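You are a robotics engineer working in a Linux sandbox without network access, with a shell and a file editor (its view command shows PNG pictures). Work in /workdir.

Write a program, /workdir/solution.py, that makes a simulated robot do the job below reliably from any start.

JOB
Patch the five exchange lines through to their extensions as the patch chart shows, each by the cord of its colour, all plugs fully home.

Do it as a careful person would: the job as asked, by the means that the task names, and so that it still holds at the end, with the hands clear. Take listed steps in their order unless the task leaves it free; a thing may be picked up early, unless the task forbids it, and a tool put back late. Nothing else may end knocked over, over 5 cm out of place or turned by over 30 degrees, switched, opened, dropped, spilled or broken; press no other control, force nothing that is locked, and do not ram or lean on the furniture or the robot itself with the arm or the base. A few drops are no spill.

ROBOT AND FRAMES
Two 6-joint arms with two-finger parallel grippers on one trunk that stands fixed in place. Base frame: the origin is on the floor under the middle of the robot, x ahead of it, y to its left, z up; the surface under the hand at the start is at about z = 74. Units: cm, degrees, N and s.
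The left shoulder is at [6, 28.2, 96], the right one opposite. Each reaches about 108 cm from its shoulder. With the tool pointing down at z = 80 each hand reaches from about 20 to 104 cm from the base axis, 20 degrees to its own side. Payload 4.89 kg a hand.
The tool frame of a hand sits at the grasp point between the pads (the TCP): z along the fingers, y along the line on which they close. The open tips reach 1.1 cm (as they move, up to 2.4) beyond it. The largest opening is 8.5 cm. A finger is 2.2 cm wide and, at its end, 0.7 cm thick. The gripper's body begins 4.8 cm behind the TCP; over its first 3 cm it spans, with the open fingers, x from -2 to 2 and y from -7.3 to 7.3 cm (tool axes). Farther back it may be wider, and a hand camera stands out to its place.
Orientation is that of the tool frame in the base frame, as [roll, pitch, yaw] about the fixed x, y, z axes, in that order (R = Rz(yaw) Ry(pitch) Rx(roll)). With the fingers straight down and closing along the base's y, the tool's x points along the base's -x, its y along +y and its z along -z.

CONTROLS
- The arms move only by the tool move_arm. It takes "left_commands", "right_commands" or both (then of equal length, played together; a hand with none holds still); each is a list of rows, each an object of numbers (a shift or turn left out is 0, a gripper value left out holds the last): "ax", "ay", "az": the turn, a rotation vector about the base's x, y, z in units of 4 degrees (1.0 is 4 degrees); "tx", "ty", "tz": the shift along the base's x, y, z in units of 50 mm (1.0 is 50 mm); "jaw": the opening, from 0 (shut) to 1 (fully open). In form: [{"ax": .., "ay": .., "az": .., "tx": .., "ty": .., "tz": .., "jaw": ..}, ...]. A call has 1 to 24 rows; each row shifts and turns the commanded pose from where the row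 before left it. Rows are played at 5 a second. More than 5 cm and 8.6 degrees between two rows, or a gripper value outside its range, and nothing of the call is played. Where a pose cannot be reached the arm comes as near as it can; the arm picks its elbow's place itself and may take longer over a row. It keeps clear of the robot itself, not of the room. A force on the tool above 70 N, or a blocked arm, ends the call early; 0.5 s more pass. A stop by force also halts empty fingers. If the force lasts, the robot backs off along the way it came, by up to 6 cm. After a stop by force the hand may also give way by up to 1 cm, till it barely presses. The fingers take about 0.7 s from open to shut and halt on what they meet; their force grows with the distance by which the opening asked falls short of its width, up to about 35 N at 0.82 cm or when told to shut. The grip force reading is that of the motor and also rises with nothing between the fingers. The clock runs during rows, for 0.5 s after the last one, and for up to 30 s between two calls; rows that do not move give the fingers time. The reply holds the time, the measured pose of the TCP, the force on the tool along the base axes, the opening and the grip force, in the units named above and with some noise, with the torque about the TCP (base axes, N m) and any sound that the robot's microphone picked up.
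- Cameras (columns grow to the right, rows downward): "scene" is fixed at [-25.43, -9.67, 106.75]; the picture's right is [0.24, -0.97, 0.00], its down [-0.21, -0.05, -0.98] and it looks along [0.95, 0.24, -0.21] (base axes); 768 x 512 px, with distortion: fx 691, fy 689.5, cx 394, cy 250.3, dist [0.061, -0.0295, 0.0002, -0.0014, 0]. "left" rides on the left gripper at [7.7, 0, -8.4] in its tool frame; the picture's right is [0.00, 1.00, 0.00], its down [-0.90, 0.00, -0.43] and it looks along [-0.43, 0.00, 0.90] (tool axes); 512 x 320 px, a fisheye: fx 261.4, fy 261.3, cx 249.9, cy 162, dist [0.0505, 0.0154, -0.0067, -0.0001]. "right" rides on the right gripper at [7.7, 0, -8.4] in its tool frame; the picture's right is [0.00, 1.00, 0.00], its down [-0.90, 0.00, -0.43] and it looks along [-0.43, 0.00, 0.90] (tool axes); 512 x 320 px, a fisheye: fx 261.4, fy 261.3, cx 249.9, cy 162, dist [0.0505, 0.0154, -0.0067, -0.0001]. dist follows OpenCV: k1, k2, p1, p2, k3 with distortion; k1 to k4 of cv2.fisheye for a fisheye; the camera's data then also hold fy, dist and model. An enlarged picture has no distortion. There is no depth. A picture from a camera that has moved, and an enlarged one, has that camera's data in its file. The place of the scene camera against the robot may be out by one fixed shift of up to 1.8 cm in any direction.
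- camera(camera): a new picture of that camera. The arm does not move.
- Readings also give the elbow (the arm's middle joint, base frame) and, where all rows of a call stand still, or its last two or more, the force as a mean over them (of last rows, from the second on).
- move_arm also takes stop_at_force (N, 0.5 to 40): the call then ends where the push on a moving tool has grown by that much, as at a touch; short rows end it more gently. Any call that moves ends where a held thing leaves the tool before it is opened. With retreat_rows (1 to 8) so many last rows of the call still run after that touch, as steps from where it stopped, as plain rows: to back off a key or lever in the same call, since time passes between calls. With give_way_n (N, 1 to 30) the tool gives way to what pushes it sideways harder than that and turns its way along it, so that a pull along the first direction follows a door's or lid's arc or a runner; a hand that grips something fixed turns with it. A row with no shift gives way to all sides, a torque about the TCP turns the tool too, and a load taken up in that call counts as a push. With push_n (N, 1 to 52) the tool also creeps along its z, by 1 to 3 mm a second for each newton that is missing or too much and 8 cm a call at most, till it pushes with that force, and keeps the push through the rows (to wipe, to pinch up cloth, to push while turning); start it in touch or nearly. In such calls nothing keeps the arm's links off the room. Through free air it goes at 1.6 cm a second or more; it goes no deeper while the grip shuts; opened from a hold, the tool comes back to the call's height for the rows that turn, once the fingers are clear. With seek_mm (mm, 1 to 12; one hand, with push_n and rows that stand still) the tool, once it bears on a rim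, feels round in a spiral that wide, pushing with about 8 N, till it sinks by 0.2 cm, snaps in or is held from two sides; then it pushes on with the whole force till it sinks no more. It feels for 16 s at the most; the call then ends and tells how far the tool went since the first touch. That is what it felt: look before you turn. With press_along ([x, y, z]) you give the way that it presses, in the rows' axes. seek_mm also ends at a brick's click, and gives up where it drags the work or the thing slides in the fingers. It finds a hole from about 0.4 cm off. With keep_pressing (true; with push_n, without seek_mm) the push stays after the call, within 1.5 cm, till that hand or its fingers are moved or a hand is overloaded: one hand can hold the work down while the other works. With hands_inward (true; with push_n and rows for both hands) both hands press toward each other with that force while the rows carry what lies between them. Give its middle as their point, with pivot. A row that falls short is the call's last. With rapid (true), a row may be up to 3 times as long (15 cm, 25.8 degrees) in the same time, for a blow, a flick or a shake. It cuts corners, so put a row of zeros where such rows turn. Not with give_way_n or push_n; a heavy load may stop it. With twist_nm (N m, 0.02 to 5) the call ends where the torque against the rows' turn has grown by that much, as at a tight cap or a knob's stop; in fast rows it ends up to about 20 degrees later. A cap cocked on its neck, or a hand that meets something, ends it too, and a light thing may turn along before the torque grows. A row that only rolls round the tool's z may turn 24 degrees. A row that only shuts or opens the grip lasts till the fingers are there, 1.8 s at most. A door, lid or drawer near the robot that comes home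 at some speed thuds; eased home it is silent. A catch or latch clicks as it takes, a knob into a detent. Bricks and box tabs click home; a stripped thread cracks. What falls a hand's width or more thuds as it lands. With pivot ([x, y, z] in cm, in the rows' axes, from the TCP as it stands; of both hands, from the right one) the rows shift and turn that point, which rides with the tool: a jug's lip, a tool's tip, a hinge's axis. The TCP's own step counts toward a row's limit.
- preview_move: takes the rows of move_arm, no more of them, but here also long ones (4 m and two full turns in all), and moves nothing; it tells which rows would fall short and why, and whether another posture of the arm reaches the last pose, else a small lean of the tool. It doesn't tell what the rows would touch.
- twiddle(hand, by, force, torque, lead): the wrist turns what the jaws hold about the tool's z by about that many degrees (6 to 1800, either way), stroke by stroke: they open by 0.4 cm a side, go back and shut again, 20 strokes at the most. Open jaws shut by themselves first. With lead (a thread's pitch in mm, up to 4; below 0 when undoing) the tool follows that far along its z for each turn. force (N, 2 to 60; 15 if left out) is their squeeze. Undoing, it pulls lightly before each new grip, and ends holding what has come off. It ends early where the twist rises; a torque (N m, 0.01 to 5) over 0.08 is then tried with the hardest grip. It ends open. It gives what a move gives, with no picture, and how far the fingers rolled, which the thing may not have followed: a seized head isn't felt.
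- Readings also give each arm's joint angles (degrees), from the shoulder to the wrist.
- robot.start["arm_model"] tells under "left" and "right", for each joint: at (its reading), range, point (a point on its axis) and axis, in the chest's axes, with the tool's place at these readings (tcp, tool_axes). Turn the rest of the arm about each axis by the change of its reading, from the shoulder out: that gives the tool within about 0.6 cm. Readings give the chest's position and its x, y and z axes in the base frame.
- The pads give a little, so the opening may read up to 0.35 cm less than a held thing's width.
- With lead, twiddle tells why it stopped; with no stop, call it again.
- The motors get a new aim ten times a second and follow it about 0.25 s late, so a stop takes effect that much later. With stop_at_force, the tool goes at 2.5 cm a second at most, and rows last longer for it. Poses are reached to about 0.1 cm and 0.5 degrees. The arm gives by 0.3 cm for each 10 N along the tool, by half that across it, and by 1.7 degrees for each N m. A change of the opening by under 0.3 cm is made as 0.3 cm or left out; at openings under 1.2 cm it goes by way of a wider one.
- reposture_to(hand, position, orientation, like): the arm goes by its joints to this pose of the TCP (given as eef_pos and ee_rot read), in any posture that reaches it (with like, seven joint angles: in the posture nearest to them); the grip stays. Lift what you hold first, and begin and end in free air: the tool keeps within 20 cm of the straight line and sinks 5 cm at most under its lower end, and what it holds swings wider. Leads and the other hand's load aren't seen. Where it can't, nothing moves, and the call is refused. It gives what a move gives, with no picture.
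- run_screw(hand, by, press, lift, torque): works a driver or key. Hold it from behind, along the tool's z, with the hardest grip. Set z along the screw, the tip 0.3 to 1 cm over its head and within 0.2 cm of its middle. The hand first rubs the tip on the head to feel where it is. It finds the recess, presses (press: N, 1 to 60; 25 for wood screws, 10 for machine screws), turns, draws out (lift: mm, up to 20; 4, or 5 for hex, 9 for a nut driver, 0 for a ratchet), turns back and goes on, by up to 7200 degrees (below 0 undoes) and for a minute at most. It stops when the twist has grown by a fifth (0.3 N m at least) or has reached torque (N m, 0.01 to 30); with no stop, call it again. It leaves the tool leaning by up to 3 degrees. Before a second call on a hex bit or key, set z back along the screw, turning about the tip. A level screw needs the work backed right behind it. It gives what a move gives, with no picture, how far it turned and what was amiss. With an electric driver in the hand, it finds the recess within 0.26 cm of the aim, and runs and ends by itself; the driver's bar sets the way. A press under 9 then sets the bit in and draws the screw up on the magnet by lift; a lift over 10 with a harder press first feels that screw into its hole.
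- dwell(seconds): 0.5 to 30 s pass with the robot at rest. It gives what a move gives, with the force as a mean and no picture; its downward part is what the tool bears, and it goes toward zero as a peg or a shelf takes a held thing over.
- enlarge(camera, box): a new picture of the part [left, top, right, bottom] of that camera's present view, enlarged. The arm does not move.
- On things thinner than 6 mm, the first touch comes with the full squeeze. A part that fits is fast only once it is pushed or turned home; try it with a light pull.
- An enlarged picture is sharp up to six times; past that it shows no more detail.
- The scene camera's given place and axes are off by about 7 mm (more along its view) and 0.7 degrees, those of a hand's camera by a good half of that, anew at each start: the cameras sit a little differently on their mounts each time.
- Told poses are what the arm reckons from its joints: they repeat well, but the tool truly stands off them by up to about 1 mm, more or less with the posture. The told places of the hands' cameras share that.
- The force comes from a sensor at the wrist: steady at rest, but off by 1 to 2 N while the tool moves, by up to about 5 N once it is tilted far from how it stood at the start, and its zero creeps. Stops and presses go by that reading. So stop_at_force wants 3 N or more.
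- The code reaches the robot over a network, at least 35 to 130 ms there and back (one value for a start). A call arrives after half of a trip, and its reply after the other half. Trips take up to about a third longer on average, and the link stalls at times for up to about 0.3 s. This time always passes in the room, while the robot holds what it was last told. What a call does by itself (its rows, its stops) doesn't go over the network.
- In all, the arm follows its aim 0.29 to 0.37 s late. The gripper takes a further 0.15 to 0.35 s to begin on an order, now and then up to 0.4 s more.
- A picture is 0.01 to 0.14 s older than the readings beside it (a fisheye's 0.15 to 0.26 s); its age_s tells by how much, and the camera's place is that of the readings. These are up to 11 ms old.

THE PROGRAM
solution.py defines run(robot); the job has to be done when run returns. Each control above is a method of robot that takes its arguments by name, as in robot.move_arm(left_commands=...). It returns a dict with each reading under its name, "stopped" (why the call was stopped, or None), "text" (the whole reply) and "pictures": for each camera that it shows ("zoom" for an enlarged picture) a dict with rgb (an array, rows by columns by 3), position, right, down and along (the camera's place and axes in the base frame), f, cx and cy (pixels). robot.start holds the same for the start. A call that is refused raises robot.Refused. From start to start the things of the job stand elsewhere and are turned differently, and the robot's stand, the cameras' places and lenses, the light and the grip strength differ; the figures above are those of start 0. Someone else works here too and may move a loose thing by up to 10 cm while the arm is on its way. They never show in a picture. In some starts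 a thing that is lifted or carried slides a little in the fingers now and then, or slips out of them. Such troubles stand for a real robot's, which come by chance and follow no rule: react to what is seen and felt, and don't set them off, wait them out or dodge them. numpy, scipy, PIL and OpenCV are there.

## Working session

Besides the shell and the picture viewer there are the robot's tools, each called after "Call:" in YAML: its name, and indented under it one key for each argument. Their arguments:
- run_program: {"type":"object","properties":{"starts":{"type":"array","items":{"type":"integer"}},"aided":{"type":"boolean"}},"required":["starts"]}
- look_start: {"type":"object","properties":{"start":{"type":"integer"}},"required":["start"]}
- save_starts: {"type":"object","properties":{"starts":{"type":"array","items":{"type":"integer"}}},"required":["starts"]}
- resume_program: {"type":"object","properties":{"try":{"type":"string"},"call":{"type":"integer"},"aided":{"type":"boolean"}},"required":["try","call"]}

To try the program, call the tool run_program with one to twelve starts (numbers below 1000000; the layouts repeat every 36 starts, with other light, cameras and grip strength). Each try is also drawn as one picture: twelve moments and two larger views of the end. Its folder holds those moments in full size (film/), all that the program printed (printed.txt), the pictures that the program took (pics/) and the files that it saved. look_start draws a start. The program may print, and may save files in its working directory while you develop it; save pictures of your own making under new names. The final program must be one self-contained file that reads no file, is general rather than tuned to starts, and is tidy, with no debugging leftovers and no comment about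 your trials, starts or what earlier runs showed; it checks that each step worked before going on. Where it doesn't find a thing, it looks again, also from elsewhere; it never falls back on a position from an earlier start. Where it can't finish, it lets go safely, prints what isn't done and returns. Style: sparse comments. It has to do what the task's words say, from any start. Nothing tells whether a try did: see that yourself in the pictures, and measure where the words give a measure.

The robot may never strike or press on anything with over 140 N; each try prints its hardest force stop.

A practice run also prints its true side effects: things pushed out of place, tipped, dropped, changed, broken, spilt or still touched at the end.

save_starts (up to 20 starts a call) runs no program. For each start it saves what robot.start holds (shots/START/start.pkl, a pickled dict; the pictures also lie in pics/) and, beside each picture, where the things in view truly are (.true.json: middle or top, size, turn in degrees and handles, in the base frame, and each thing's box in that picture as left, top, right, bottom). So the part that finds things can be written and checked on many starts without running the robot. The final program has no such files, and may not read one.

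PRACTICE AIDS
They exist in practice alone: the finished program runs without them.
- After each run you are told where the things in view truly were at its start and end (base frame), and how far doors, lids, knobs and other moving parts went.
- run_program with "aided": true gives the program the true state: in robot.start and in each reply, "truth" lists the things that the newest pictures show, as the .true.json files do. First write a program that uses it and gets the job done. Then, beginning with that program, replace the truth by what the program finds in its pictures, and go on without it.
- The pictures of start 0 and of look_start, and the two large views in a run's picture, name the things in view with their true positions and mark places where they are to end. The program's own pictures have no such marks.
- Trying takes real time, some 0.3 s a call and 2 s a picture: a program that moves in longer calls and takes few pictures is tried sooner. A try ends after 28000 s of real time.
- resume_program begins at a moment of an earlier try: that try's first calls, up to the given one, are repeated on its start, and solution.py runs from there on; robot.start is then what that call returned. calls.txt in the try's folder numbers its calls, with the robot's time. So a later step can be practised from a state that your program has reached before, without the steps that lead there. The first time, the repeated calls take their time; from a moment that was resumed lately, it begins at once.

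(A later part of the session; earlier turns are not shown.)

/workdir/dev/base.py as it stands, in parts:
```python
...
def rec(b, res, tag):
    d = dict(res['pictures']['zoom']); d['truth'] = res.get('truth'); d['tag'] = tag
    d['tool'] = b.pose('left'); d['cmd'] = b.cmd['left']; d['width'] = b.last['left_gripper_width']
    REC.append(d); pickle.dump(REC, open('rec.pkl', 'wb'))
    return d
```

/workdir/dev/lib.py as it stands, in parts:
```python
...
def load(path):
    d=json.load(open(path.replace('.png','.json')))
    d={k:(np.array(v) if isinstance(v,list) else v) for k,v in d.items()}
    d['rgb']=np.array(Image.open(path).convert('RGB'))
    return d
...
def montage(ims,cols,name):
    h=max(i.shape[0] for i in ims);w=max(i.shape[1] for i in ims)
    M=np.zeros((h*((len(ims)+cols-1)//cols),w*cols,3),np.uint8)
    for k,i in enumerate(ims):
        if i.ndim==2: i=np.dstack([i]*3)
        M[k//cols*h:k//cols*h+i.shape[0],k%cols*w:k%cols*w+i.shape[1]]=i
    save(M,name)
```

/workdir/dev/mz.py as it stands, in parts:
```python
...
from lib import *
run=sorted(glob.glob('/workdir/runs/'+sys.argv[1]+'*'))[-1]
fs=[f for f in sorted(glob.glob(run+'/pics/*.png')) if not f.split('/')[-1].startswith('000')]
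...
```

Call:
run_program:
  starts: [0,3,12]
  aided: true

```text
start 0: the program ran to its end; ended at 382 s after 236 calls; force stops 0; side effects: none; picture: runs/005_start0/film.png
truly, at the start (base frame, cm): patch cord middle [62.4, 27.9, 74.4]; jack plug middle [73.0, 21.2, 74.7], turned -136.0 degrees; jack plug middle [70.4, 17.8, 74.7], turned -130.0 degrees; patch cord middle [55.7, 26.7, 74.4]; jack plug middle [64.1, 16.5, 74.7], turned -150.0 degrees; jack plug middle [59.3, 14.6, 74.7], turned -152.0 degrees; patch cord middle [51.6, 14.6, 74.3]; jack plug middle [60.3, 5.2, 74.7], turned -150.0 degrees; jack plug middle [55.9, 2.1, 74.7], turned -150.0 degrees; patch cord middle [42.5, 9.7, 74.3]; jack plug middle [50.2, -0.4, 74.7], turned -155.0 degrees; jack plug middle [45.4, -3.0, 74.7], turned -155.0 degrees; patch cord middle [34.0, -0.9, 74.3]; jack plug middle [43.0, -10.7, 74.7], turned -149.0 degrees; jack plug middle [37.9, -12.8, 74.7], turned -149.0 degrees; jack field middle [70.3, -2.8, 78.4], turned -137.0 degrees
truly, at the end (base frame, cm): patch cord middle [56.8, 12.6, 75.7]; jack plug middle [71.5, 12.6, 75.5], turned -109.0 degrees; jack plug middle [62.9, 1.6, 75.8], turned -147.0 degrees; patch cord middle [50.9, 3.7, 75.3]; jack plug middle [65.0, 4.3, 74.7], turned -110.0 degrees; jack plug middle [57.0, -10.0, 78.2], turned -129.0 degrees; patch cord middle [50.7, -0.7, 75.3]; jack plug middle [56.4, -2.4, 74.8], turned 121.0 degrees; jack plug middle [54.6, -13.0, 78.2], turned -130.0 degrees; patch cord middle [64.8, 8.2, 76.3]; jack plug middle [77.4, 15.1, 78.2], turned 58.0 degrees; jack plug middle [67.2, 2.6, 78.2], turned -129.0 degrees; patch cord middle [47.9, 2.3, 74.9]; jack plug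 middle [63.2, 2.8, 77.3], turned -108.0 degrees; jack plug middle [51.6, -12.5, 74.7], turned -151.0 degrees; jack field middle [70.0, -4.6, 78.4], turned -129.0 degrees
]
went [-0.22 -0.42  0.35]
seek [-0.01 -0.08  0.01] [ 0.6  0.1 -0.2] 294.9 F [-7.5, 4.7, -0.2] T [0.08, 0.18, -0.1] w 1.44 34.7 ['the left tool went since the first touch: [-0.02, -0.09, -0.02]']
went [-0.16 -0.47  0.36]
-13.1 5.4 1.8 27 75 | 2.0 5.8 5.4 -24 115 | -2.1 4.3 0.8 16 82 | 14.0 0.7 4.2 2 90 | 9.9 4.8 0.8 -114 83 | 17.8 0.6 4.2 3 90 | -18.3 2.2 4.2 -171 91 | -2.2 1.5 4.2 3 91 | 25.4 7.3 0.7 -12 90 | 30.5 9.3 0.7 -12 90
== cord 4 0 0
down [ 0.22 -0.17  0.09] [-0.5  0.   0.5] 309.0 F [-0.1, 0.3, 0.2] T [-0.03, -0.01, 0.02] w 2.84 0.0 []
shut [ 0.22 -0.17  0.1 ] [-0.5  0.   0.5] 311.1 F [0.0, 0.1, 0.4] T [-0.01, 0.01, 0.03] w 1.44 35.5 []
carry [ 0.16 -0.06  0.07] [-0.6 -0.   0.1] 316.9 F [-0.7, -0.6, -0.5] T [0.08, -0.08, 0.02] w 1.44 34.9 []
held [ 0.01 -1.04 -1.83] 1.0 90
touch [-3.38  3.55 -0.01] [0.2 0.7 0.8] 321.6 F [-10.7, 8.0, 3.9] T [0.27, 0.12, 0.18] w 1.44 35.1 ['stopped in row 3 (left hand): the force on the tool changed by as much']
went [ 0.06  0.5  -0.01]
seek [ 0.42 -1.27  0.42] [ 0.8 -2.3 -1.7] 335.7 F [-2.6, 1.1, 0.4] T [0.01, -0.02, 0.03] w 1.44 34.6 ['the left tool went since the first touch: [0.44, -1.25, 0.41]', 'stopped in row 3 (left hand): it sank and bears again, or is held from']
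went [ 0.62 -0.71  0.41]
-12.8 5.0 1.4 25 73 | 1.3 4.2 2.1 -15 96 | -1.9 4.3 0.7 20 90 | 14.0 0.7 4.2 2 90 | 9.9 4.8 0.8 -114 83 | 17.8 0.6 4.2 3 90 | -18.3 2.2 4.2 -170 91 | -2.2 1.5 4.2 2 90 | 0.4 4.5 3.5 15 97 | 24.0 12.4 0.7 -57 90
== cord 4 1 20
down [ 0.04 -0.   -0.03] [0.  0.2 0. ] 350.5 F [-0.5, 0.0, 0.2] T [0.0, -0.07, 0.03] w 2.84 0.1 []
shut [ 0.03 -0.   -0.02] [0.  0.2 0. ] 352.4 F [-0.3, -0.2, 0.5] T [0.02, -0.05, 0.03] w 1.4 35.2 []
carry [ 0.05 -0.02 -0.07] [-0.2  0.1 -0. ] 357.1 F [-0.5, -0.1, -0.3] T [0.0, -0.07, 0.01] w 1.4 34.4 []
held [ 0.03 -1.29 -1.76] 0.0 91
touch [-2.31  2.45 -0.06] [0.1 0.4 0. ] 362.3 F [-0.9, -0.1, -0.2] T [0.01, -0.03, 0.01] w 1.4 34.9 ['stopped in row 5 (left hand): the force on the tool changed by as much']
went [ 0.02 -1.03 -0.06]
seek [ 2.6  -3.22  1.56] [ 4.8  7.7 -1.7] 376.2 F [-0.6, 0.5, -0.3] T [-0.04, -0.08, 0.01] w 1.4 34.4 ['the left tool went since the first touch: [2.6, -3.24, 1.57]', 'stopped in row 3 (left hand): it sank and bears again, or is held from']
went [ 0.32 -5.16  1.5 ]
-11.4 4.9 1.5 28 72 | 2.4 2.8 1.8 -10 92 | -1.0 3.3 0.7 27 90 | 14.6 -1.7 4.2 8 90 | 9.9 4.3 0.8 -102 83 | 18.4 -2.3 4.2 7 90 | -17.4 2.7 4.2 -165 91 | -1.4 0.6 4.2 8 91 | 1.4 3.4 3.3 29 95 | 20.3 0.2 0.7 -14 90

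start 3: the program ran to its end; ended at 283 s after 192 calls; force stops 0; side effects: none; picture: runs/005_start3/film.png
truly, at the start (base frame, cm): patch cord middle [68.8, 29.0, 74.3]; jack plug middle [79.7, 22.7, 74.7], turned -133.0 degrees; jack plug middle [76.4, 18.4, 74.7], turned -133.0 degrees; patch cord middle [55.1, 15.9, 74.4]; jack plug middle [68.4, 14.8, 74.7], turned -109.0 degrees; jack plug middle [66.1, 9.9, 74.7], turned -106.0 degrees; patch cord middle [52.9, 16.7, 74.5]; jack plug middle [60.1, 4.8, 74.7], turned -160.0 degrees; jack plug middle [53.9, 4.4, 74.7], turned -158.0 degrees; patch cord middle [40.3, 1.3, 74.3]; jack plug middle [52.6, -1.7, 74.7], turned -117.0 degrees; jack plug middle [50.5, -6.7, 74.7], turned -117.0 degrees; patch cord middle [31.8, -6.5, 74.3]; jack plug middle [44.1, -11.8, 74.7], turned -125.0 degrees; jack plug middle [40.3, -15.7, 74.7], turned -125.0 degrees; jack field middle [70.2, -5.8, 78.4], turned -134.0 degrees
truly, at the end (base frame, cm): patch cord middle [59.4, 9.1, 74.8]; jack plug middle [70.5, 15.7, 74.8], turned 124.0 degrees; jack plug middle [63.3, 0.4, 77.7], turned -2.0 degrees; patch cord middle [50.0, 13.4, 74.3]; jack plug middle [63.2, 12.8, 74.7], turned -96.0 degrees; jack plug middle [61.8, 11.5, 74.7], turned -96.0 degrees; patch cord middle [49.3, 2.2, 75.6]; jack plug middle [56.5, -12.7, 78.2], turned 61.0 degrees; jack plug middle [61.2, 17.3, 74.7], turned 136.0 degrees; patch cord middle [62.7, 5.6, 76.4]; jack plug middle [69.6, 11.5, 78.2], turned 66.0 degrees; jack plug middle [61.9, -2.7, 78.2], turned -119.0 degrees; patch cord middle [44.4, -1.4, 74.4]; jack plug middle [58.7, 4.3, 75.2], turned -86.0 degrees; jack plug middle [52.1, -14.7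, 74.7], turned -136.0 degrees; jack field middle [65.9, -9.2, 78.4], turned -118.0 degrees
.4 9.1 0.7 9 90 | 27.9 9.1 0.7 9 90
== cord 0 0 -12.4
down [ 0.18 -0.02  2.32] [-0.9 -0.1 -0.4] 204.6 F [-0.1, 2.9, -0.1] T [-0.09, 0.0, -0.03] w 2.81 0.0 ['stopped in row 1 (left hand): the force on the tool changed by as much']
shut [-0.09 -0.2   0.12] [ 0.6 -0.2  0. ] 206.9 F [-0.4, 0.1, 0.1] T [-0.03, -0.03, 0.0] w 0.0 30.8 []
-19.2 11.8 0.7 36 90 | 0.5 7.9 3.6 31 116 | -8.6 12.9 0.8 36 92 | -6.8 12.8 0.7 43 90 | 15.6 0.1 4.2 -159 90 | -10.7 17.1 0.7 -93 89 | -10.1 10.1 4.2 -157 90 | 4.9 4.2 4.2 21 90 | 22.4 9.1 0.7 9 90 | 27.9 9.1 0.7 9 90
== cord 4 0 0
down [-0.03 -0.19  0.11] [ 0.5 -0.6  0.1] 221.0 F [-0.1, -0.1, 0.3] T [0.0, 0.01, 0.01] w 2.81 0.0 []
shut [-0.02 -0.19  0.11] [ 0.5 -0.6  0.1] 222.9 F [-0.1, 0.0, 0.4] T [-0.03, 0.03, 0.02] w 1.4 37.6 []
carry [-0.04 -0.15  0.13] [ 0.3 -0.7  0.2] 228.7 F [-0.4, -0.7, -0.4] T [0.07, -0.05, 0.02] w 1.4 38.1 []
held [-0.15 -0.91 -2.82] 42.0 124
touch [-3.17  2.7  -0.62] [ 0.6 -0.1  0.1] 234.0 F [-0.2, -0.2, 0.5] T [0.04, 0.0, 0.01] w 1.4 38.1 ['stopped in row 4 (left hand): the force on the tool changed by as much']
went [ 0.26 -0.24 -0.62]
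seek [ 0.23 -1.04  0.38] [ 3.6 -0.4  1.5] 246.1 F [-2.7, 0.1, 0.8] T [0.06, 0.08, -0.01] w 1.4 37.3 ['the left tool went since the first touch: [0.07, -0.87, 0.39]', 'stopped in row 3 (left hand): it sank and bears again, or is held from']
went [ 0.85 -1.13 -0.24]
-15.7 9.3 0.8 -102 86 | 0.3 3.8 3.7 133 115 | -8.5 12.5 0.7 38 90 | -6.6 12.6 0.7 38 90 | 14.5 -0.4 4.2 -165 90 | -10.4 17.0 0.7 -89 89 | -12.0 6.9 4.2 -160 90 | 3.5 2.6 4.2 15 91 | 0.9 6.0 3.7 20 116 | 25.5 10.4 0.7 -60 90
== cord 4 1 20
down [ 0.07  0.04 -0.03] [0.  0.1 0.2] 261.0 F [-0.6, -0.1, 0.5] T [-0.01, -0.05, 0.01] w 2.81 0.0 []
shut [0.08 0.04 0.  ] [0.  0.1 0.2] 263.1 F [-0.2, -0.1, 1.6] T [-0.07, -0.08, 0.01] w 1.4 37.9 []
carry [ 0.16  0.01 -0.09] [ 0.1  0.1 -0.1] 268.2 F [-0.6, -0.2, 0.0] T [0.0, -0.07, 0.0] w 1.45 37.6 []
held [-0.04 -1.39 -1.83] 0.0 90
touch [-0.08  0.26 -0.11] [ 0.3  0.  -0.1] 275.2 F [-1.1, 0.6, -0.2] T [-0.06, -0.05, -0.01] w 1.4 37.6 ['stopped in row 12 (left hand): the force on the tool changed by as muc']
went [-0.13 -4.16 -0.11]
push [-0.54  0.58 -0.  ] [0.5 0.6 0.5] 276.6 F [-17.5, 20.5, 4.1] T [0.17, 0.1, 0.2] w 1.4 37.5 []
went [-0.05 -4.21 -0.  ]
-15.7 9.2 0.8 -102 86 | 0.3 3.8 3.7 132 115 | -8.5 12.5 0.7 38 90 | -6.6 12.6 0.7 38 90 | 14.5 -0.4 4.2 -165 90 | -10.4 17.0 0.7 -90 89 | -12.0 6.9 4.2 -160 90 | 3.5 2.6 4.2 15 91 | 0.7 9.8 1.2 48 98 | 19.0 1.3 0.7 -2 90

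start 12: the program ran to its end; ended at 329 s after 236 calls; force stops 0; side effects: none; picture: runs/005_start12/film.png
truly, at the start (base frame, cm): patch cord middle [64.7, 27.6, 74.3]; jack plug middle [76.1, 22.1, 74.7], turned -128.0 degrees; jack plug middle [73.1, 17.6, 74.7], turned -128.0 degrees; patch cord middle [54.7, 17.7, 74.3]; jack plug middle [66.6, 11.7, 74.7], turned -128.0 degrees; jack plug middle [62.6, 8.0, 74.7], turned -128.0 degrees; patch cord middle [50.1, 9.8, 74.3]; jack plug middle [61.2, 3.3, 74.7], turned -133.0 degrees; jack plug middle [57.8, -0.9, 74.7], turned -133.0 degrees; patch cord middle [40.5, 3.7, 74.3]; jack plug middle [51.6, -2.5, 74.7], turned -132.0 degrees; jack plug middle [48.3, -6.8, 74.7], turned -132.0 degrees; patch cord middle [29.8, -2.4, 74.3]; jack plug middle [41.3, -9.0, 74.7], turned -131.0 degrees; jack plug middle [37.2, -12.6, 74.7], turned -131.0 degrees; jack field middle [68.8, -6.8, 78.4], turned -135.0 degrees
truly, at the end (base frame, cm): patch cord middle [58.6, 9.0, 76.1]; jack plug middle [72.9, 6.6, 78.2], turned -135.0 degrees; jack plug middle [61.4, -4.8, 78.2], turned -135.0 degrees; patch cord middle [58.9, 12.3, 75.5]; jack plug middle [69.4, 3.2, 78.2], turned -135.0 degrees; jack plug middle [63.1, 1.1, 74.7], turned -137.0 degrees; patch cord middle [44.0, -2.8, 75.4]; jack plug middle [57.1, -4.6, 74.7], turned -115.0 degrees; jack plug middle [52.6, -13.6, 78.2], turned -135.0 degrees; patch cord middle [69.6, 9.3, 77.0]; jack plug middle [78.3, 12.0, 78.2], turned -137.0 degrees; jack plug middle [66.8, 0.6, 78.2], turned -136.0 degrees; patch cord middle [49.0, -1.0, 76.2]; jack plug middle [64.1, -2.2, 78.2], turned -135.0 degrees; jack plug middle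 [49.9, -16.3, 78.2], turned -135.0 degrees; jack field middle [68.8, -6.8, 78.4], turned -135.0 degrees
 0.08, 0.0] w 1.4 33.2 []
carry [-0.09  0.15  0.03] [0.2 0.1 0.3] 251.7 F [1.7, -0.9, -0.6] T [0.1, 0.25, 0.02] w 1.4 32.4 []
held [ 0.   -1.26 -1.76] 1.0 90
touch [-1.59  1.53  0.1 ] [0.2 0.2 0.1] 257.5 F [3.8, -5.0, -1.3] T [0.05, 0.06, -0.04] w 1.4 32.4 ['stopped in row 8 (left hand): the force on the tool changed by as much']
went [ 0.04 -2.19  0.1 ]
push [-0.64  0.65  0.  ] [ 0.6  0.8 -0.3] 260.5 F [-17.4, 12.2, 4.7] T [0.29, 0.4, -0.1] w 1.4 32.4 ['heard: snap']
went [-0.01 -4.09  0.  ]
-12.4 1.1 4.2 0 91 | 3.8 1.1 4.2 0 90 | -7.5 1.1 4.2 0 91 | -1.6 4.1 0.7 -2 90 | 6.6 4.7 0.7 13 90 | 16.3 1.1 4.2 0 90 | -20.0 1.1 4.2 -2 90 | -3.8 1.1 4.2 -1 90 | 21.0 12.4 0.7 4 90 | 26.4 12.7 0.7 4 90
== cord 4 0 0
down [-0.14  0.17 -0.11] [ 0.  -0.1  0.2] 275.0 F [1.1, -1.0, -0.2] T [0.12, 0.14, 0.0] w 2.84 0.1 []
shut [-0.14  0.18 -0.06] [ 0.  -0.1  0.2] 277.1 F [0.6, -1.3, -0.1] T [0.18, 0.09, 0.0] w 1.44 33.1 []
carry [-0.13  0.13 -0.11] [-0.1 -0.1 -0.1] 282.2 F [0.3, -1.2, -0.9] T [0.14, 0.06, 0.01] w 1.4 32.9 []
held [-0.07 -1.58 -1.72] 0.0 91
touch [-1.55  1.56 -0.15] [-0.1 -0.4 -0.1] 288.1 F [3.3, -4.3, -2.1] T [0.18, 0.07, -0.01] w 1.4 32.8 ['stopped in row 8 (left hand): the force on the tool changed by as much']
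went [-0.01 -2.2  -0.15]
push [-0.72  0.73 -0.09] [0.9 1.2 0. ] 290.9 F [-19.5, 17.2, 2.2] T [0.42, 0.4, -0.04] w 1.4 33.2 ['heard: snap']
went [-0.01 -3.97 -0.09]
-12.4 1.1 4.2 0 91 | 3.8 1.1 4.2 0 90 | -7.5 1.1 4.2 0 91 | -1.6 4.1 0.7 -2 90 | 6.6 4.6 0.7 13 90 | 16.3 1.1 4.2 0 90 | -20.0 1.1 4.2 -2 90 | -3.8 1.1 4.2 -1 90 | 0.1 1.1 4.2 0 90 | 25.2 13.2 0.7 -65 90
== cord 4 1 20
down [-0.1   0.13  0.16] [ 0.4 -0.1  0.3] 306.3 F [0.9, -0.7, 0.0] T [0.08, 0.14, 0.01] w 2.84 0.1 []
shut [-0.1   0.13  0.17] [ 0.4 -0.1  0.3] 308.4 F [0.8, -0.4, 0.0] T [0.05, 0.12, 0.01] w 1.4 32.6 []
carry [-0.07  0.12  0.16] [ 0.3  0.1 -0. ] 313.7 F [0.3, -0.8, -0.4] T [0.09, 0.04, 0.0] w 1.4 32.9 []
held [-0.04 -1.39 -1.92] 0.0 90
touch [-1.15  1.16  0.13] [ 0.2  0.1 -0. ] 319.9 F [2.7, -3.3, -1.8] T [0.0, 0.1, -0.05] w 1.4 32.9 ['stopped in row 10 (left hand): the force on the tool changed by as muc']
went [-0.01 -2.76  0.13]
push [-0.65  0.65  0.09] [ 1.1  1.1 -0.1] 322.3 F [-17.6, 18.4, 7.3] T [0.37, 0.46, -0.04] w 1.4 32.9 ['heard: snap']
went [ 0.   -4.08  0.09]
-12.4 1.1 4.2 0 90 | 3.8 1.1 4.2 0 90 | -7.5 1.1 4.2 0 91 | -1.6 4.1 0.7 -2 90 | 6.7 4.3 0.7 20 90 | 16.3 1.1 4.2 0 90 | -20.0 1.1 4.2 -2 90 | -3.8 1.1 4.2 -1 90 | 0.1 1.1 4.2 0 90 | 20.1 1.1 4.2 0 90
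```

```bash
cd /workdir; sed -n 1,42p runs/005_start0/printed.txt | cut -c1-210; ls runs/005_start0
```

```text
-18.3 10.2 0.7 1 90 | -14.1 9.5 0.7 7 90 | -8.6 12.8 0.7 -13 89 | -3.8 14.7 0.7 -15 90 | 1.9 7.2 0.7 -13 90 | 7.2 7.9 0.7 -13 90 | 13.1 10.0 0.7 -18 90 | 18.3 11.3 0.7 -18 90 | 25.4 7.3 0.7 -12 90 | 30.5 9.3 0.
== cord 3 1 -3.8
down [-0.   -0.03  0.08] [-0.1 -0.   0.2] 16.8 F [-0.1, -0.2, 0.5] T [0.04, -0.01, 0.02] w 2.81 0.0 []
shut [-0.   -0.03  0.09] [-0.1 -0.   0.2] 18.9 F [0.0, -0.3, 0.6] T [0.03, 0.0, 0.02] w 1.4 35.0 []
carry [-0.03 -0.09  0.07] [-0.1 -0.1 -0.2] 24.4 F [-0.6, -0.6, 0.0] T [0.07, -0.09, 0.02] w 1.4 34.6 []
held [ 0.   -1.32 -1.75] 0.0 94
touch [-1.73  1.79 -0.1 ] [ 0.4  0.4 -0. ] 29.9 F [0.7, -0.7, -2.3] T [0.1, 0.1, 0.02] w 1.4 35.0 ['stopped in row 7 (left hand): the force on the tool changed by as much']
went [ 0.04 -1.91 -0.1 ]
push [-0.64  0.63  0.07] [ 0.4  0.4 -0. ] 32.9 F [-18.5, 18.7, 2.7] T [0.28, 0.28, -0.02] w 1.4 35.0 ['heard: snap']
went [ 0.04 -4.1   0.07]
-18.3 10.2 0.7 1 90 | -14.1 9.5 0.7 7 90 | -8.6 12.8 0.7 -13 89 | -3.8 14.7 0.7 -15 90 | 1.9 7.2 0.7 -13 90 | 7.2 7.9 0.7 -14 90 | 11.6 9.8 0.7 124 90 | -3.8 1.1 4.2 0 91 | 25.4 7.3 0.7 -12 90 | 30.5 9.3 0.7 -1
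== cord 3 0 -20
down [-0.02  0.05  0.22] [-0.8  0.3 -0.2] 48.1 F [-0.2, 0.0, 0.7] T [0.01, -0.02, 0.02] w 2.81 0.0 []
shut [-0.02  0.05  0.23] [-0.8  0.3 -0.2] 50.2 F [-0.3, -0.1, 0.9] T [0.03, -0.03, 0.03] w 1.44 34.8 []
carry [-0.11  0.05  0.22] [-0.6 -0.4 -0. ] 57.7 F [-0.5, -0.8, -0.3] T [0.06, -0.06, 0.03] w 1.4 34.4 []
held [-0.   -1.32 -2.04] 175.0 90
touch [-1.07  1.1   0.14] [-0.6 -0.4 -0. ] 63.7 F [2.0, -2.4, -1.6] T [-0.02, -0.05, 0.03] w 1.4 34.7 ['stopped in row 10 (left hand): the force on the tool changed by as muc']
went [ 0.03 -2.87  0.14]
push [-0.73  0.73  0.17] [ 0.8  0.9 -0.1] 66.0 F [-21.3, 20.0, 5.7] T [0.16, 0.2, -0.05] w 1.4 34.8 ['heard: snap']
went [ 0.04 -3.97  0.17]
-18.3 10.2 0.7 1 90 | -14.1 9.5 0.7 7 90 | -8.6 12.8 0.7 -13 89 | -3.8 14.7 0.7 -15 90 | 1.9 7.2 0.7 -13 90 | 7.3 7.8 0.7 -16 90 | -20.0 1.0 4.2 177 90 | -3.9 1.1 4.2 0 90 | 25.4 7.3 0.7 -12 90 | 30.5 9.3 0.7 -
== cord 2 1 16.2
down [-0.19  0.11  0.06] [0.3 0.  0.1] 80.2 F [-0.1, -0.2, 0.4] T [0.02, -0.01, 0.01] w 2.84 0.0 []
shut [-0.2   0.12  0.07] [-0.2 -0.1  0.1] 82.1 F [0.1, 0.1, 0.4] T [-0.01, 0.01, 0.01] w 1.4 35.4 []
carry [-0.17  0.13  0.05] [-0.  -0.1 -0.2] 86.3 F [0.4, 0.0, -0.3] T [0.0, 0.07, 0.0] w 1.4 34.9 []
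held [ 0.01 -1.47 -1.84] 0.0 90
touch [-1.1   1.17  0.05] [-0.  -0.3 -0.1] 92.3 F [3.4, -2.9, -2.0] T [-0.06, -0.11, 0.04] w 1.44 34.8 ['stopped in row 9 (left hand): the force on the tool changed by as much']
went [ 0.   -2.79  0.05]
push [-0.81  0.87  0.02] [ 1.1  1.2 -0.1] 94.7 F [-22.0, 24.8, 8.6] T [0.27, 0.2, 0.01] w 1.4 35.6 ['heard: snap']
went [-0.   -3.81  0.02]
-18.3 10.2 0.7 1 90 | -14.1 9.5 0.7 7 90 | -8.6 12.8 0.7 -13 89 | -3.8 14.7 0.7 -15 90 | 2.1 7.2 0.7 28 90 | 16.2 1.2 4.2 0 90 | -20.0 1.0 4.2 179 90 | -3.9 1.1 4.2 0 90 | 25.4 7.3 0.7 -12 90 | 30.5 9.3 0.7 -12
== cord 2 0 7.6
down [-0.36  0.02 -0.08] [ 0.3 -0.1  1.1] 112.4 F [0.0, -0.3, 0.4] T [0.04, 0.0, 0.01] w 2.84 0.0 []
shut [-0.35  0.01 -0.05] [ 0.3 -0.1  1.1] 114.6 F [-0.1, 0.1, 0.5] T [-0.01, -0.02, 0.01] w 1.44 34.9 []
carry [-0.3   0.18  0.01] [ 0.1 -0.  -0.1] 122.1 F [0.2, 0.2, -0.5] T [0.01, 0.05, -0.01] w 1.44 34.8 []
held [ 0.03 -0.86 -1.71] 179.0 90
touch [-2.7   2.96 -0.05] [0.6 0.3 0.5] 127.3 F [-0.7, 4.6, 0.7] T [0.1, 0.01, 0.11] w 1.44 34.9 ['stopped in row 5 (left hand): the force on the tool changed by as much']
went [-0.05 -0.39 -0.05]
seek [ 0.67 -0.62  0.21] [ 5.3  7.8 -2.1] 135.6 F [-4.2, 5.1, 0.7] T [0.08, -0.05, -0.01] w 1.4 34.7 ['the left tool went since the first touch: [0.64, -0.51, 0.13]', 'stopped in row 3 (left hand): it sank and 
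went [-0.11 -1.3   0.16]
-18.3 10.2 0.7 1 90 | -14.1 9.5 0.7 7 90 | -8.6 12.8 0.7 -13 89 | -3.8 14.7 0.7 -15 90 | 9.4 5.6 0.8 -129 83 | 16.2 1.2 4.2 0 90 | -20.0 1.0 4.2 -180 90 | -3.9 1.1 4.2 -1 90 | 25.4 7.3 0.7 -12 90 | 30.5 9.3 0.7
== cord 1 1 12.4
calls.txt
film
film.png
pics
printed.txt
rec.pkl
solution.py
```

```bash
cd /workdir; cat > dev/mr.py <<'E'
import sys
from lib import *
run=sorted(glob.glob('/workdir/runs/'+sys.argv[1]+'*'))[-1]
R=pickle.load(open(run+'/rec.pkl','rb'))
tags=sys.argv[2].split(',')
cols=int(sys.argv[3]); sz=int(sys.argv[4])
sl=eval('slice('+sys.argv[5]+')') if len(sys.argv)>5 else slice(None)
ims=[]
for i,d in enumerate(R):
    if d['tag'] in tags:
        im=d['rgb']
        if d['tag']=='all': im=im[110:360]
        k=sz/im.shape[1]; im=cv2.resize(im[::-1,::-1],None,fx=k,fy=k,interpolation=cv2.INTER_AREA)
        cv2.putText(im,'%d:'%i+d['tag'],(4,16),0,0.55,(255,0,0),2); ims.append(im)
montage(ims[sl],cols,'a')
E
cd dev; python3 mr.py 005_start12 all 3 600
```

```text
(no output)
```

View /workdir/view/a.png

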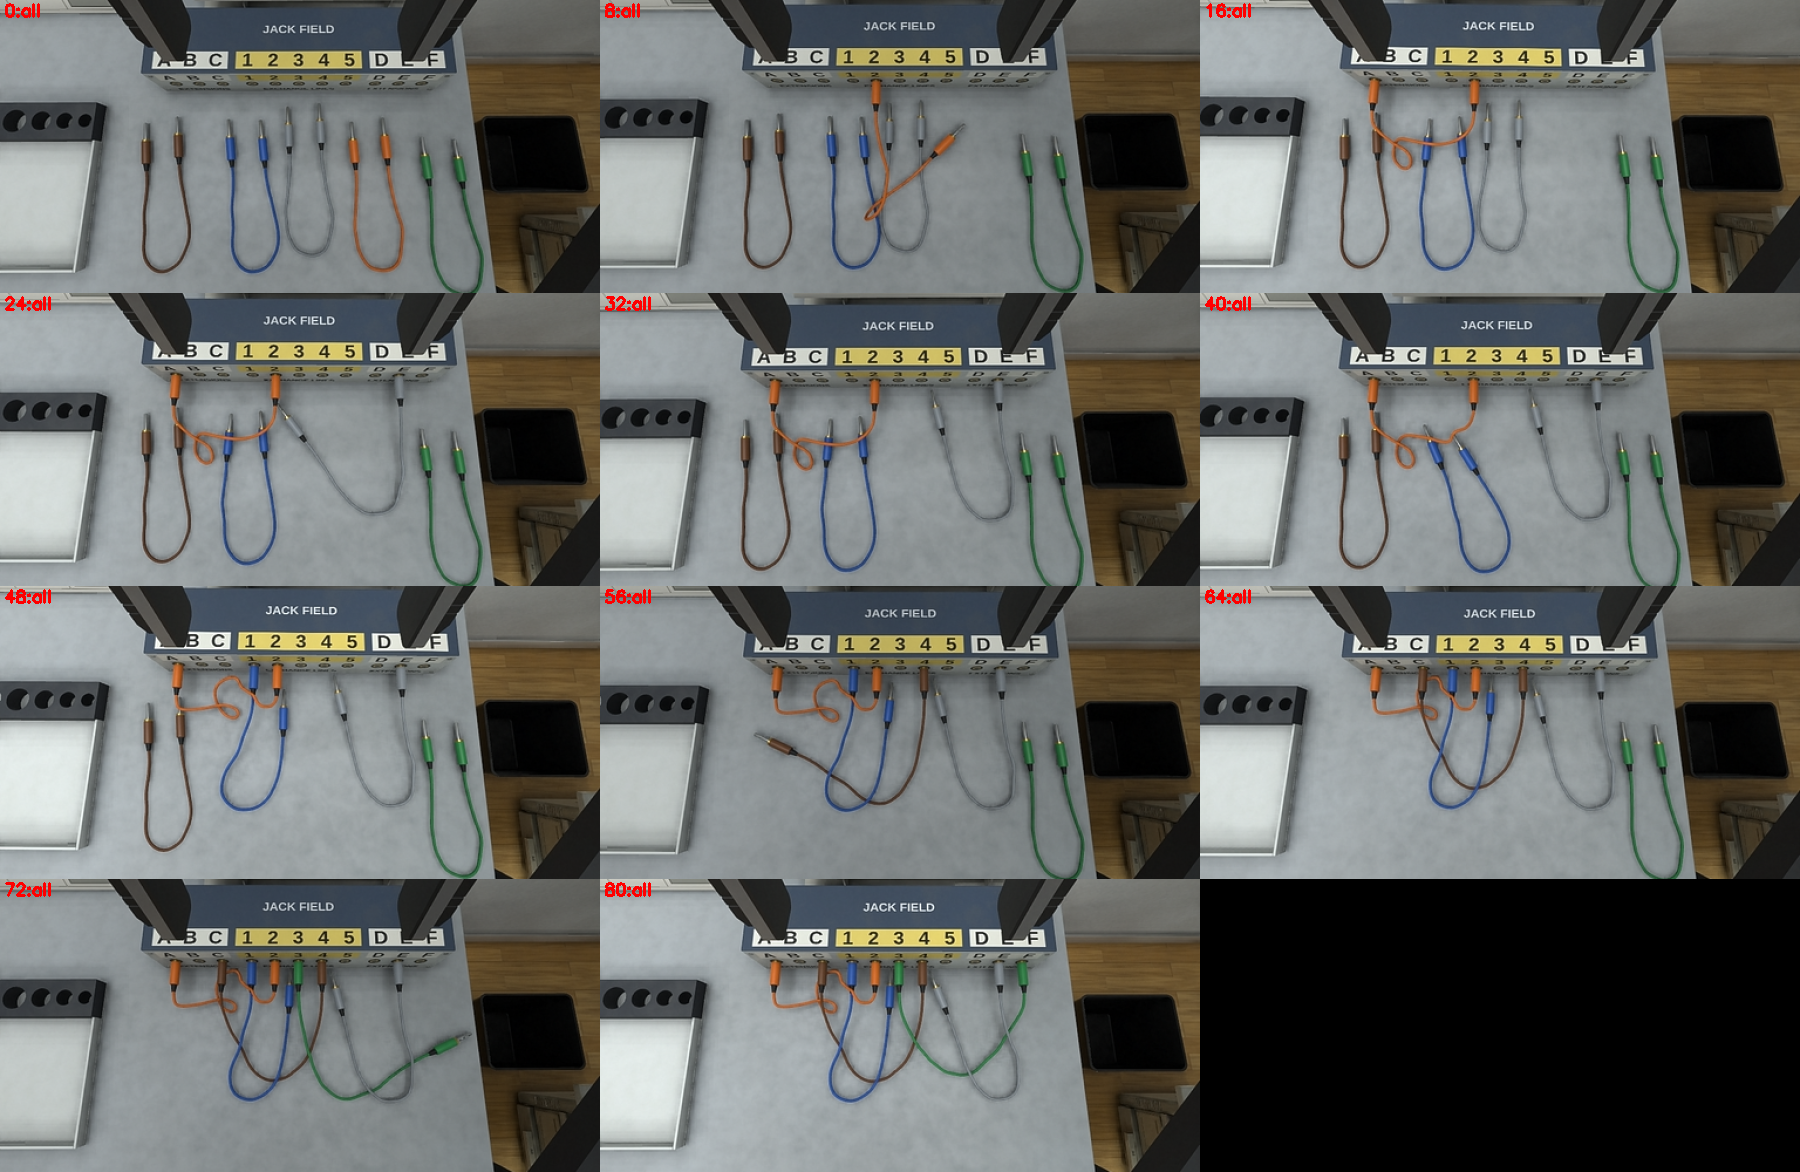

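```bash
cd /workdir; sed -n 42,52p runs/005_start0/printed.txt | cut -c1-240; echo; sed -n 1,22p runs/005_start3/printed.txt | cut -c1-240; echo;  sed -n 31,50p runs/005_start12/printed.txt | cut -c1-240; cd dev; python3 mr.py 005_start12 over,shut,held,pre,touch,in 6 300 12,30
```

```text
== cord 1 1 12.4
down [ 0.06 -0.14  0.04] [-0.1  0.   0.1] 149.1 F [0.1, -0.1, 0.2] T [0.01, 0.02, 0.01] w 2.84 0.1 []
shut [ 0.07 -0.14  0.05] [-0.1  0.   0.1] 151.2 F [0.3, 0.0, 0.4] T [-0.01, 0.03, 0.01] w 1.4 34.7 []
carry [ 0.03 -0.09  0.02] [-0.2 -0.1 -0.2] 156.1 F [0.3, 0.4, -0.1] T [-0.03, 0.05, -0.02] w 1.4 34.5 []
held [ 0.02 -1.05 -1.83] 0.0 90
touch [-1.44  1.49  0.04] [-0.3 -0.1 -0.2] 161.8 F [2.6, -2.6, -1.7] T [0.01, -0.05, 0.01] w 1.4 35.1 ['stopped in row 8 (left hand): the force on the tool changed by as much']
went [ 0.03 -2.33  0.04]
push [-0.68  0.69  0.06] [ 0.7  1.  -0.1] 164.4 F [-20.3, 19.5, 6.0] T [0.12, 0.11, -0.03] w 1.4 35.2 ['heard: snap']
went [ 0.02 -4.03  0.06]
-19.2 12.4 0.7 59 90 | -15.9 10.1 0.7 71 90 | -11.8 10.1 0.7 62 89 | 12.4 1.1 4.2 0 90 | 9.4 5.6 0.8 -129 83 | 16.2 1.2 4.2 0 90 | -20.0 1.0 4.2 -180 90 | -3.9 1.1 4.2 -1 90 | 25.4 7.3 0.7 -12 90 | 30.5 9.3 0.7 -12 90
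== cord 1 0 -7.6

-27.1 7.5 0.7 1 90 | -21.7 6.9 0.7 1 90 | -13.6 10.1 0.7 25 90 | -8.4 8.4 0.7 28 90 | -0.6 9.1 0.7 -26 89 | 4.0 13.3 0.7 -24 90 | 9.3 10.0 0.7 17 90 | 14.3 8.0 0.7 17 90 | 22.4 9.1 0.7 9 90 | 27.9 9.1 0.7 9 90
== cord 3 1 -3.8
down [ 0.02  0.01 -0.02] [ 0.1  0.2 -0. ] 17.3 F [0.0, 0.0, 0.2] T [0.0, -0.01, 0.02] w 2.81 0.0 []
shut [ 0.03 -0.    0.02] [ 0.1  0.2 -0. ] 19.4 F [0.3, 0.0, 1.1] T [-0.03, 0.03, 0.02] w 1.4 37.7 []
carry [ 0.07  0.06 -0.04] [0.1 0.1 0.2] 24.8 F [-0.2, -0.5, -0.4] T [0.04, -0.03, 0.01] w 1.4 38.0 []
held [-0.01 -1.29 -1.78] 0.0 90
touch [-1.44  1.47 -0.02] [-0.1 -0.1  0.2] 30.7 F [4.4, -3.3, -2.0] T [-0.01, 0.03, 0.03] w 1.4 37.5 ['stopped in row 9 (left hand): the force on the tool changed by as much']
went [-0.06 -2.34 -0.02]
push [-0.67  0.74  0.03] [0.7 0.7 0. ] 33.2 F [-19.3, 18.2, 4.4] T [0.1, 0.09, -0.02] w 1.4 37.9 ['heard: snap']
went [-0.07 -4.    0.03]
-27.1 7.5 0.7 1 90 | -21.7 6.9 0.7 1 90 | -13.5 10.2 0.7 26 90 | -8.4 8.4 0.7 28 90 | -0.7 9.2 0.7 -26 89 | 3.9 13.2 0.7 -26 90 | 7.5 9.3 0.7 148 90 | -3.8 1.1 4.2 0 90 | 22.4 9.1 0.7 9 90 | 27.9 9.1 0.7 9 90
== cord 3 0 -20
down [-0.1   0.13  0.08] [-0.   0.2  0. ] 47.9 F [-0.3, 0.0, 0.1] T [-0.01, -0.04, 0.01] w 2.83 0.0 []
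shut [-0.1   0.13  0.12] [-0.   0.2  0. ] 54.2 F [0.0, 0.3, 2.0] T [0.0, 0.0, 0.0] w 2.05 37.5 []
carry [-0.1   0.16 -0.01] [-0.1 -0.1 -0.2] 60.8 F [-0.5, -0.6, -0.6] T [0.0, -0.07, 0.03] w 2.05 38.3 []
held [ 0.3  -1.42 -1.94] 182.0 90
touch [-1.6   1.59  0.02] [-0.1 -0.1 -0.2] 66.6 F [3.1, -3.9, -2.1] T [-0.05, -0.06, 0.02] w 2.05 37.7 ['stopped in row 9 (left hand): the force on the tool changed by as much']
went [-0.03 -2.15  0.02]
push [-0.75  0.81 -0.04] [ 1.   1.4 -0.2] 69.4 F [-19.5, 17.4, 2.7] T [0.32, 0.33, -0.13] w 2.05 37.6 ['heard: snap']
went [-0.06 -3.9  -0.04]
-27.1 7.5 0.7 1 90 | -21.8 6.9 0.7 1 90 | -13.4 10.1 0.7 26 90 | -8.4 8.4 0.7 24 90 | -2.8 13.1 0.8 128 87 | -21.6 6.3 2.8 -159 98 | -20.1 1.1 4.2 -177 90 | -3.9 1.2 4.2 0 90 | 22.4 9.1 0.7 9 90 | 27.9 9.1 0.7 9 90
== cord 2 1 16.2

-25.6 9.8 0.7 7 90 | -20.3 8.7 0.7 7 90 | -11.7 9.8 0.7 -3 90 | -6.1 9.3 0.7 7 90 | -1.4 7.2 0.7 37 90 | 16.3 1.1 4.2 0 90 | -20.0 1.1 4.2 -2 90 | -3.7 1.1 4.2 0 90 | 21.0 12.4 0.7 4 90 | 26.4 12.7 0.7 4 90
== cord 2 0 7.6
down [-0.07  0.11 -0.05] [ 0.   0.1 -0.1] 108.8 F [1.5, 0.3, -0.2] T [-0.05, 0.21, 0.02] w 2.81 0.0 []
shut [-0.07  0.1  -0.04] [ 0.   0.1 -0.1] 110.6 F [1.0, -0.1, -0.4] T [0.0, 0.14, 0.02] w 1.4 32.6 []
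carry [-0.06  0.17 -0.01] [ 0.  -0.   0.1] 115.4 F [1.0, -0.5, -0.6] T [0.06, 0.13, 0.02] w 1.4 33.0 []
held [-0.04 -1.27 -2.23] 5.0 63
touch [-2.19  2.34  0.02] [0.1 0.1 0.1] 120.7 F [-0.2, -0.5, 0.1] T [0.17, 0.08, 0.01] w 1.4 33.2 ['stopped in row 6 (left hand): the force on the tool changed by as much']
went [-0.1  -1.2   0.02]
seek [ 0.43 -0.13 -0.39] [ 2.8 -2.   0.2] 138.1 F [-3.9, 5.7, -0.4] T [0.41, 0.37, 0.09] w 1.4 33.0 ['the left tool went since the first touch: [0.42, -0.1, -0.4]']
went [-0.32 -1.6  -0.37]
-25.6 9.8 0.7 7 90 | -20.3 8.7 0.7 7 90 | -11.7 9.8 0.7 -3 90 | -6.1 9.3 0.7 7 90 | 6.6 4.7 0.7 13 90 | 16.3 1.1 4.2 0 90 | -20.0 1.1 4.2 -1 90 | -3.7 1.1 4.2 0 90 | 21.0 12.4 0.7 4 90 | 26.4 12.7 0.7 4 90
== cord 1 1 12.4
down [ 0.17 -0.24  0.27] [-0.4 -0.5 -0.4] 151.6 F [1.1, -1.4, 3.3] T [-0.04, -0.02, -0.01] w 2.81 0.1 []
shut [ 0.13 -0.19  0.31] [-0.2 -0.6  0. ] 157.9 F [0.5, -1.0, 5.2] T [0.15, 0.08, -0.02] w 1.6 32.3 []
carry [ 0.08 -0.2   0.14] [-0.4 -0.3 -0.1] 162.8 F [1.3, -1.3, -0.5] T [0.16, 0.17, 0.0] w 0.0 26.7 []
held [ 3.76 -5.54 -1.96] 0.0 90
touch [ 0.07 -0.17  0.13] [-0.4 -0.3 -0.2] 169.5 F [1.1, -1.1, -0.3] T [0.13, 0.15, 0.0] w 0.0 26.5 []
went [ 0.07 -4.57  0.13]
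push [ 0.1  -0.2   0.14] [-0.4 -0.3 -0.1] 170.7 F [0.7, -0.5, 0.1] T [0.05, 0.1, -0.01] w 0.0 27.0 []
went [ 0.07 -5.22  0.14]
```

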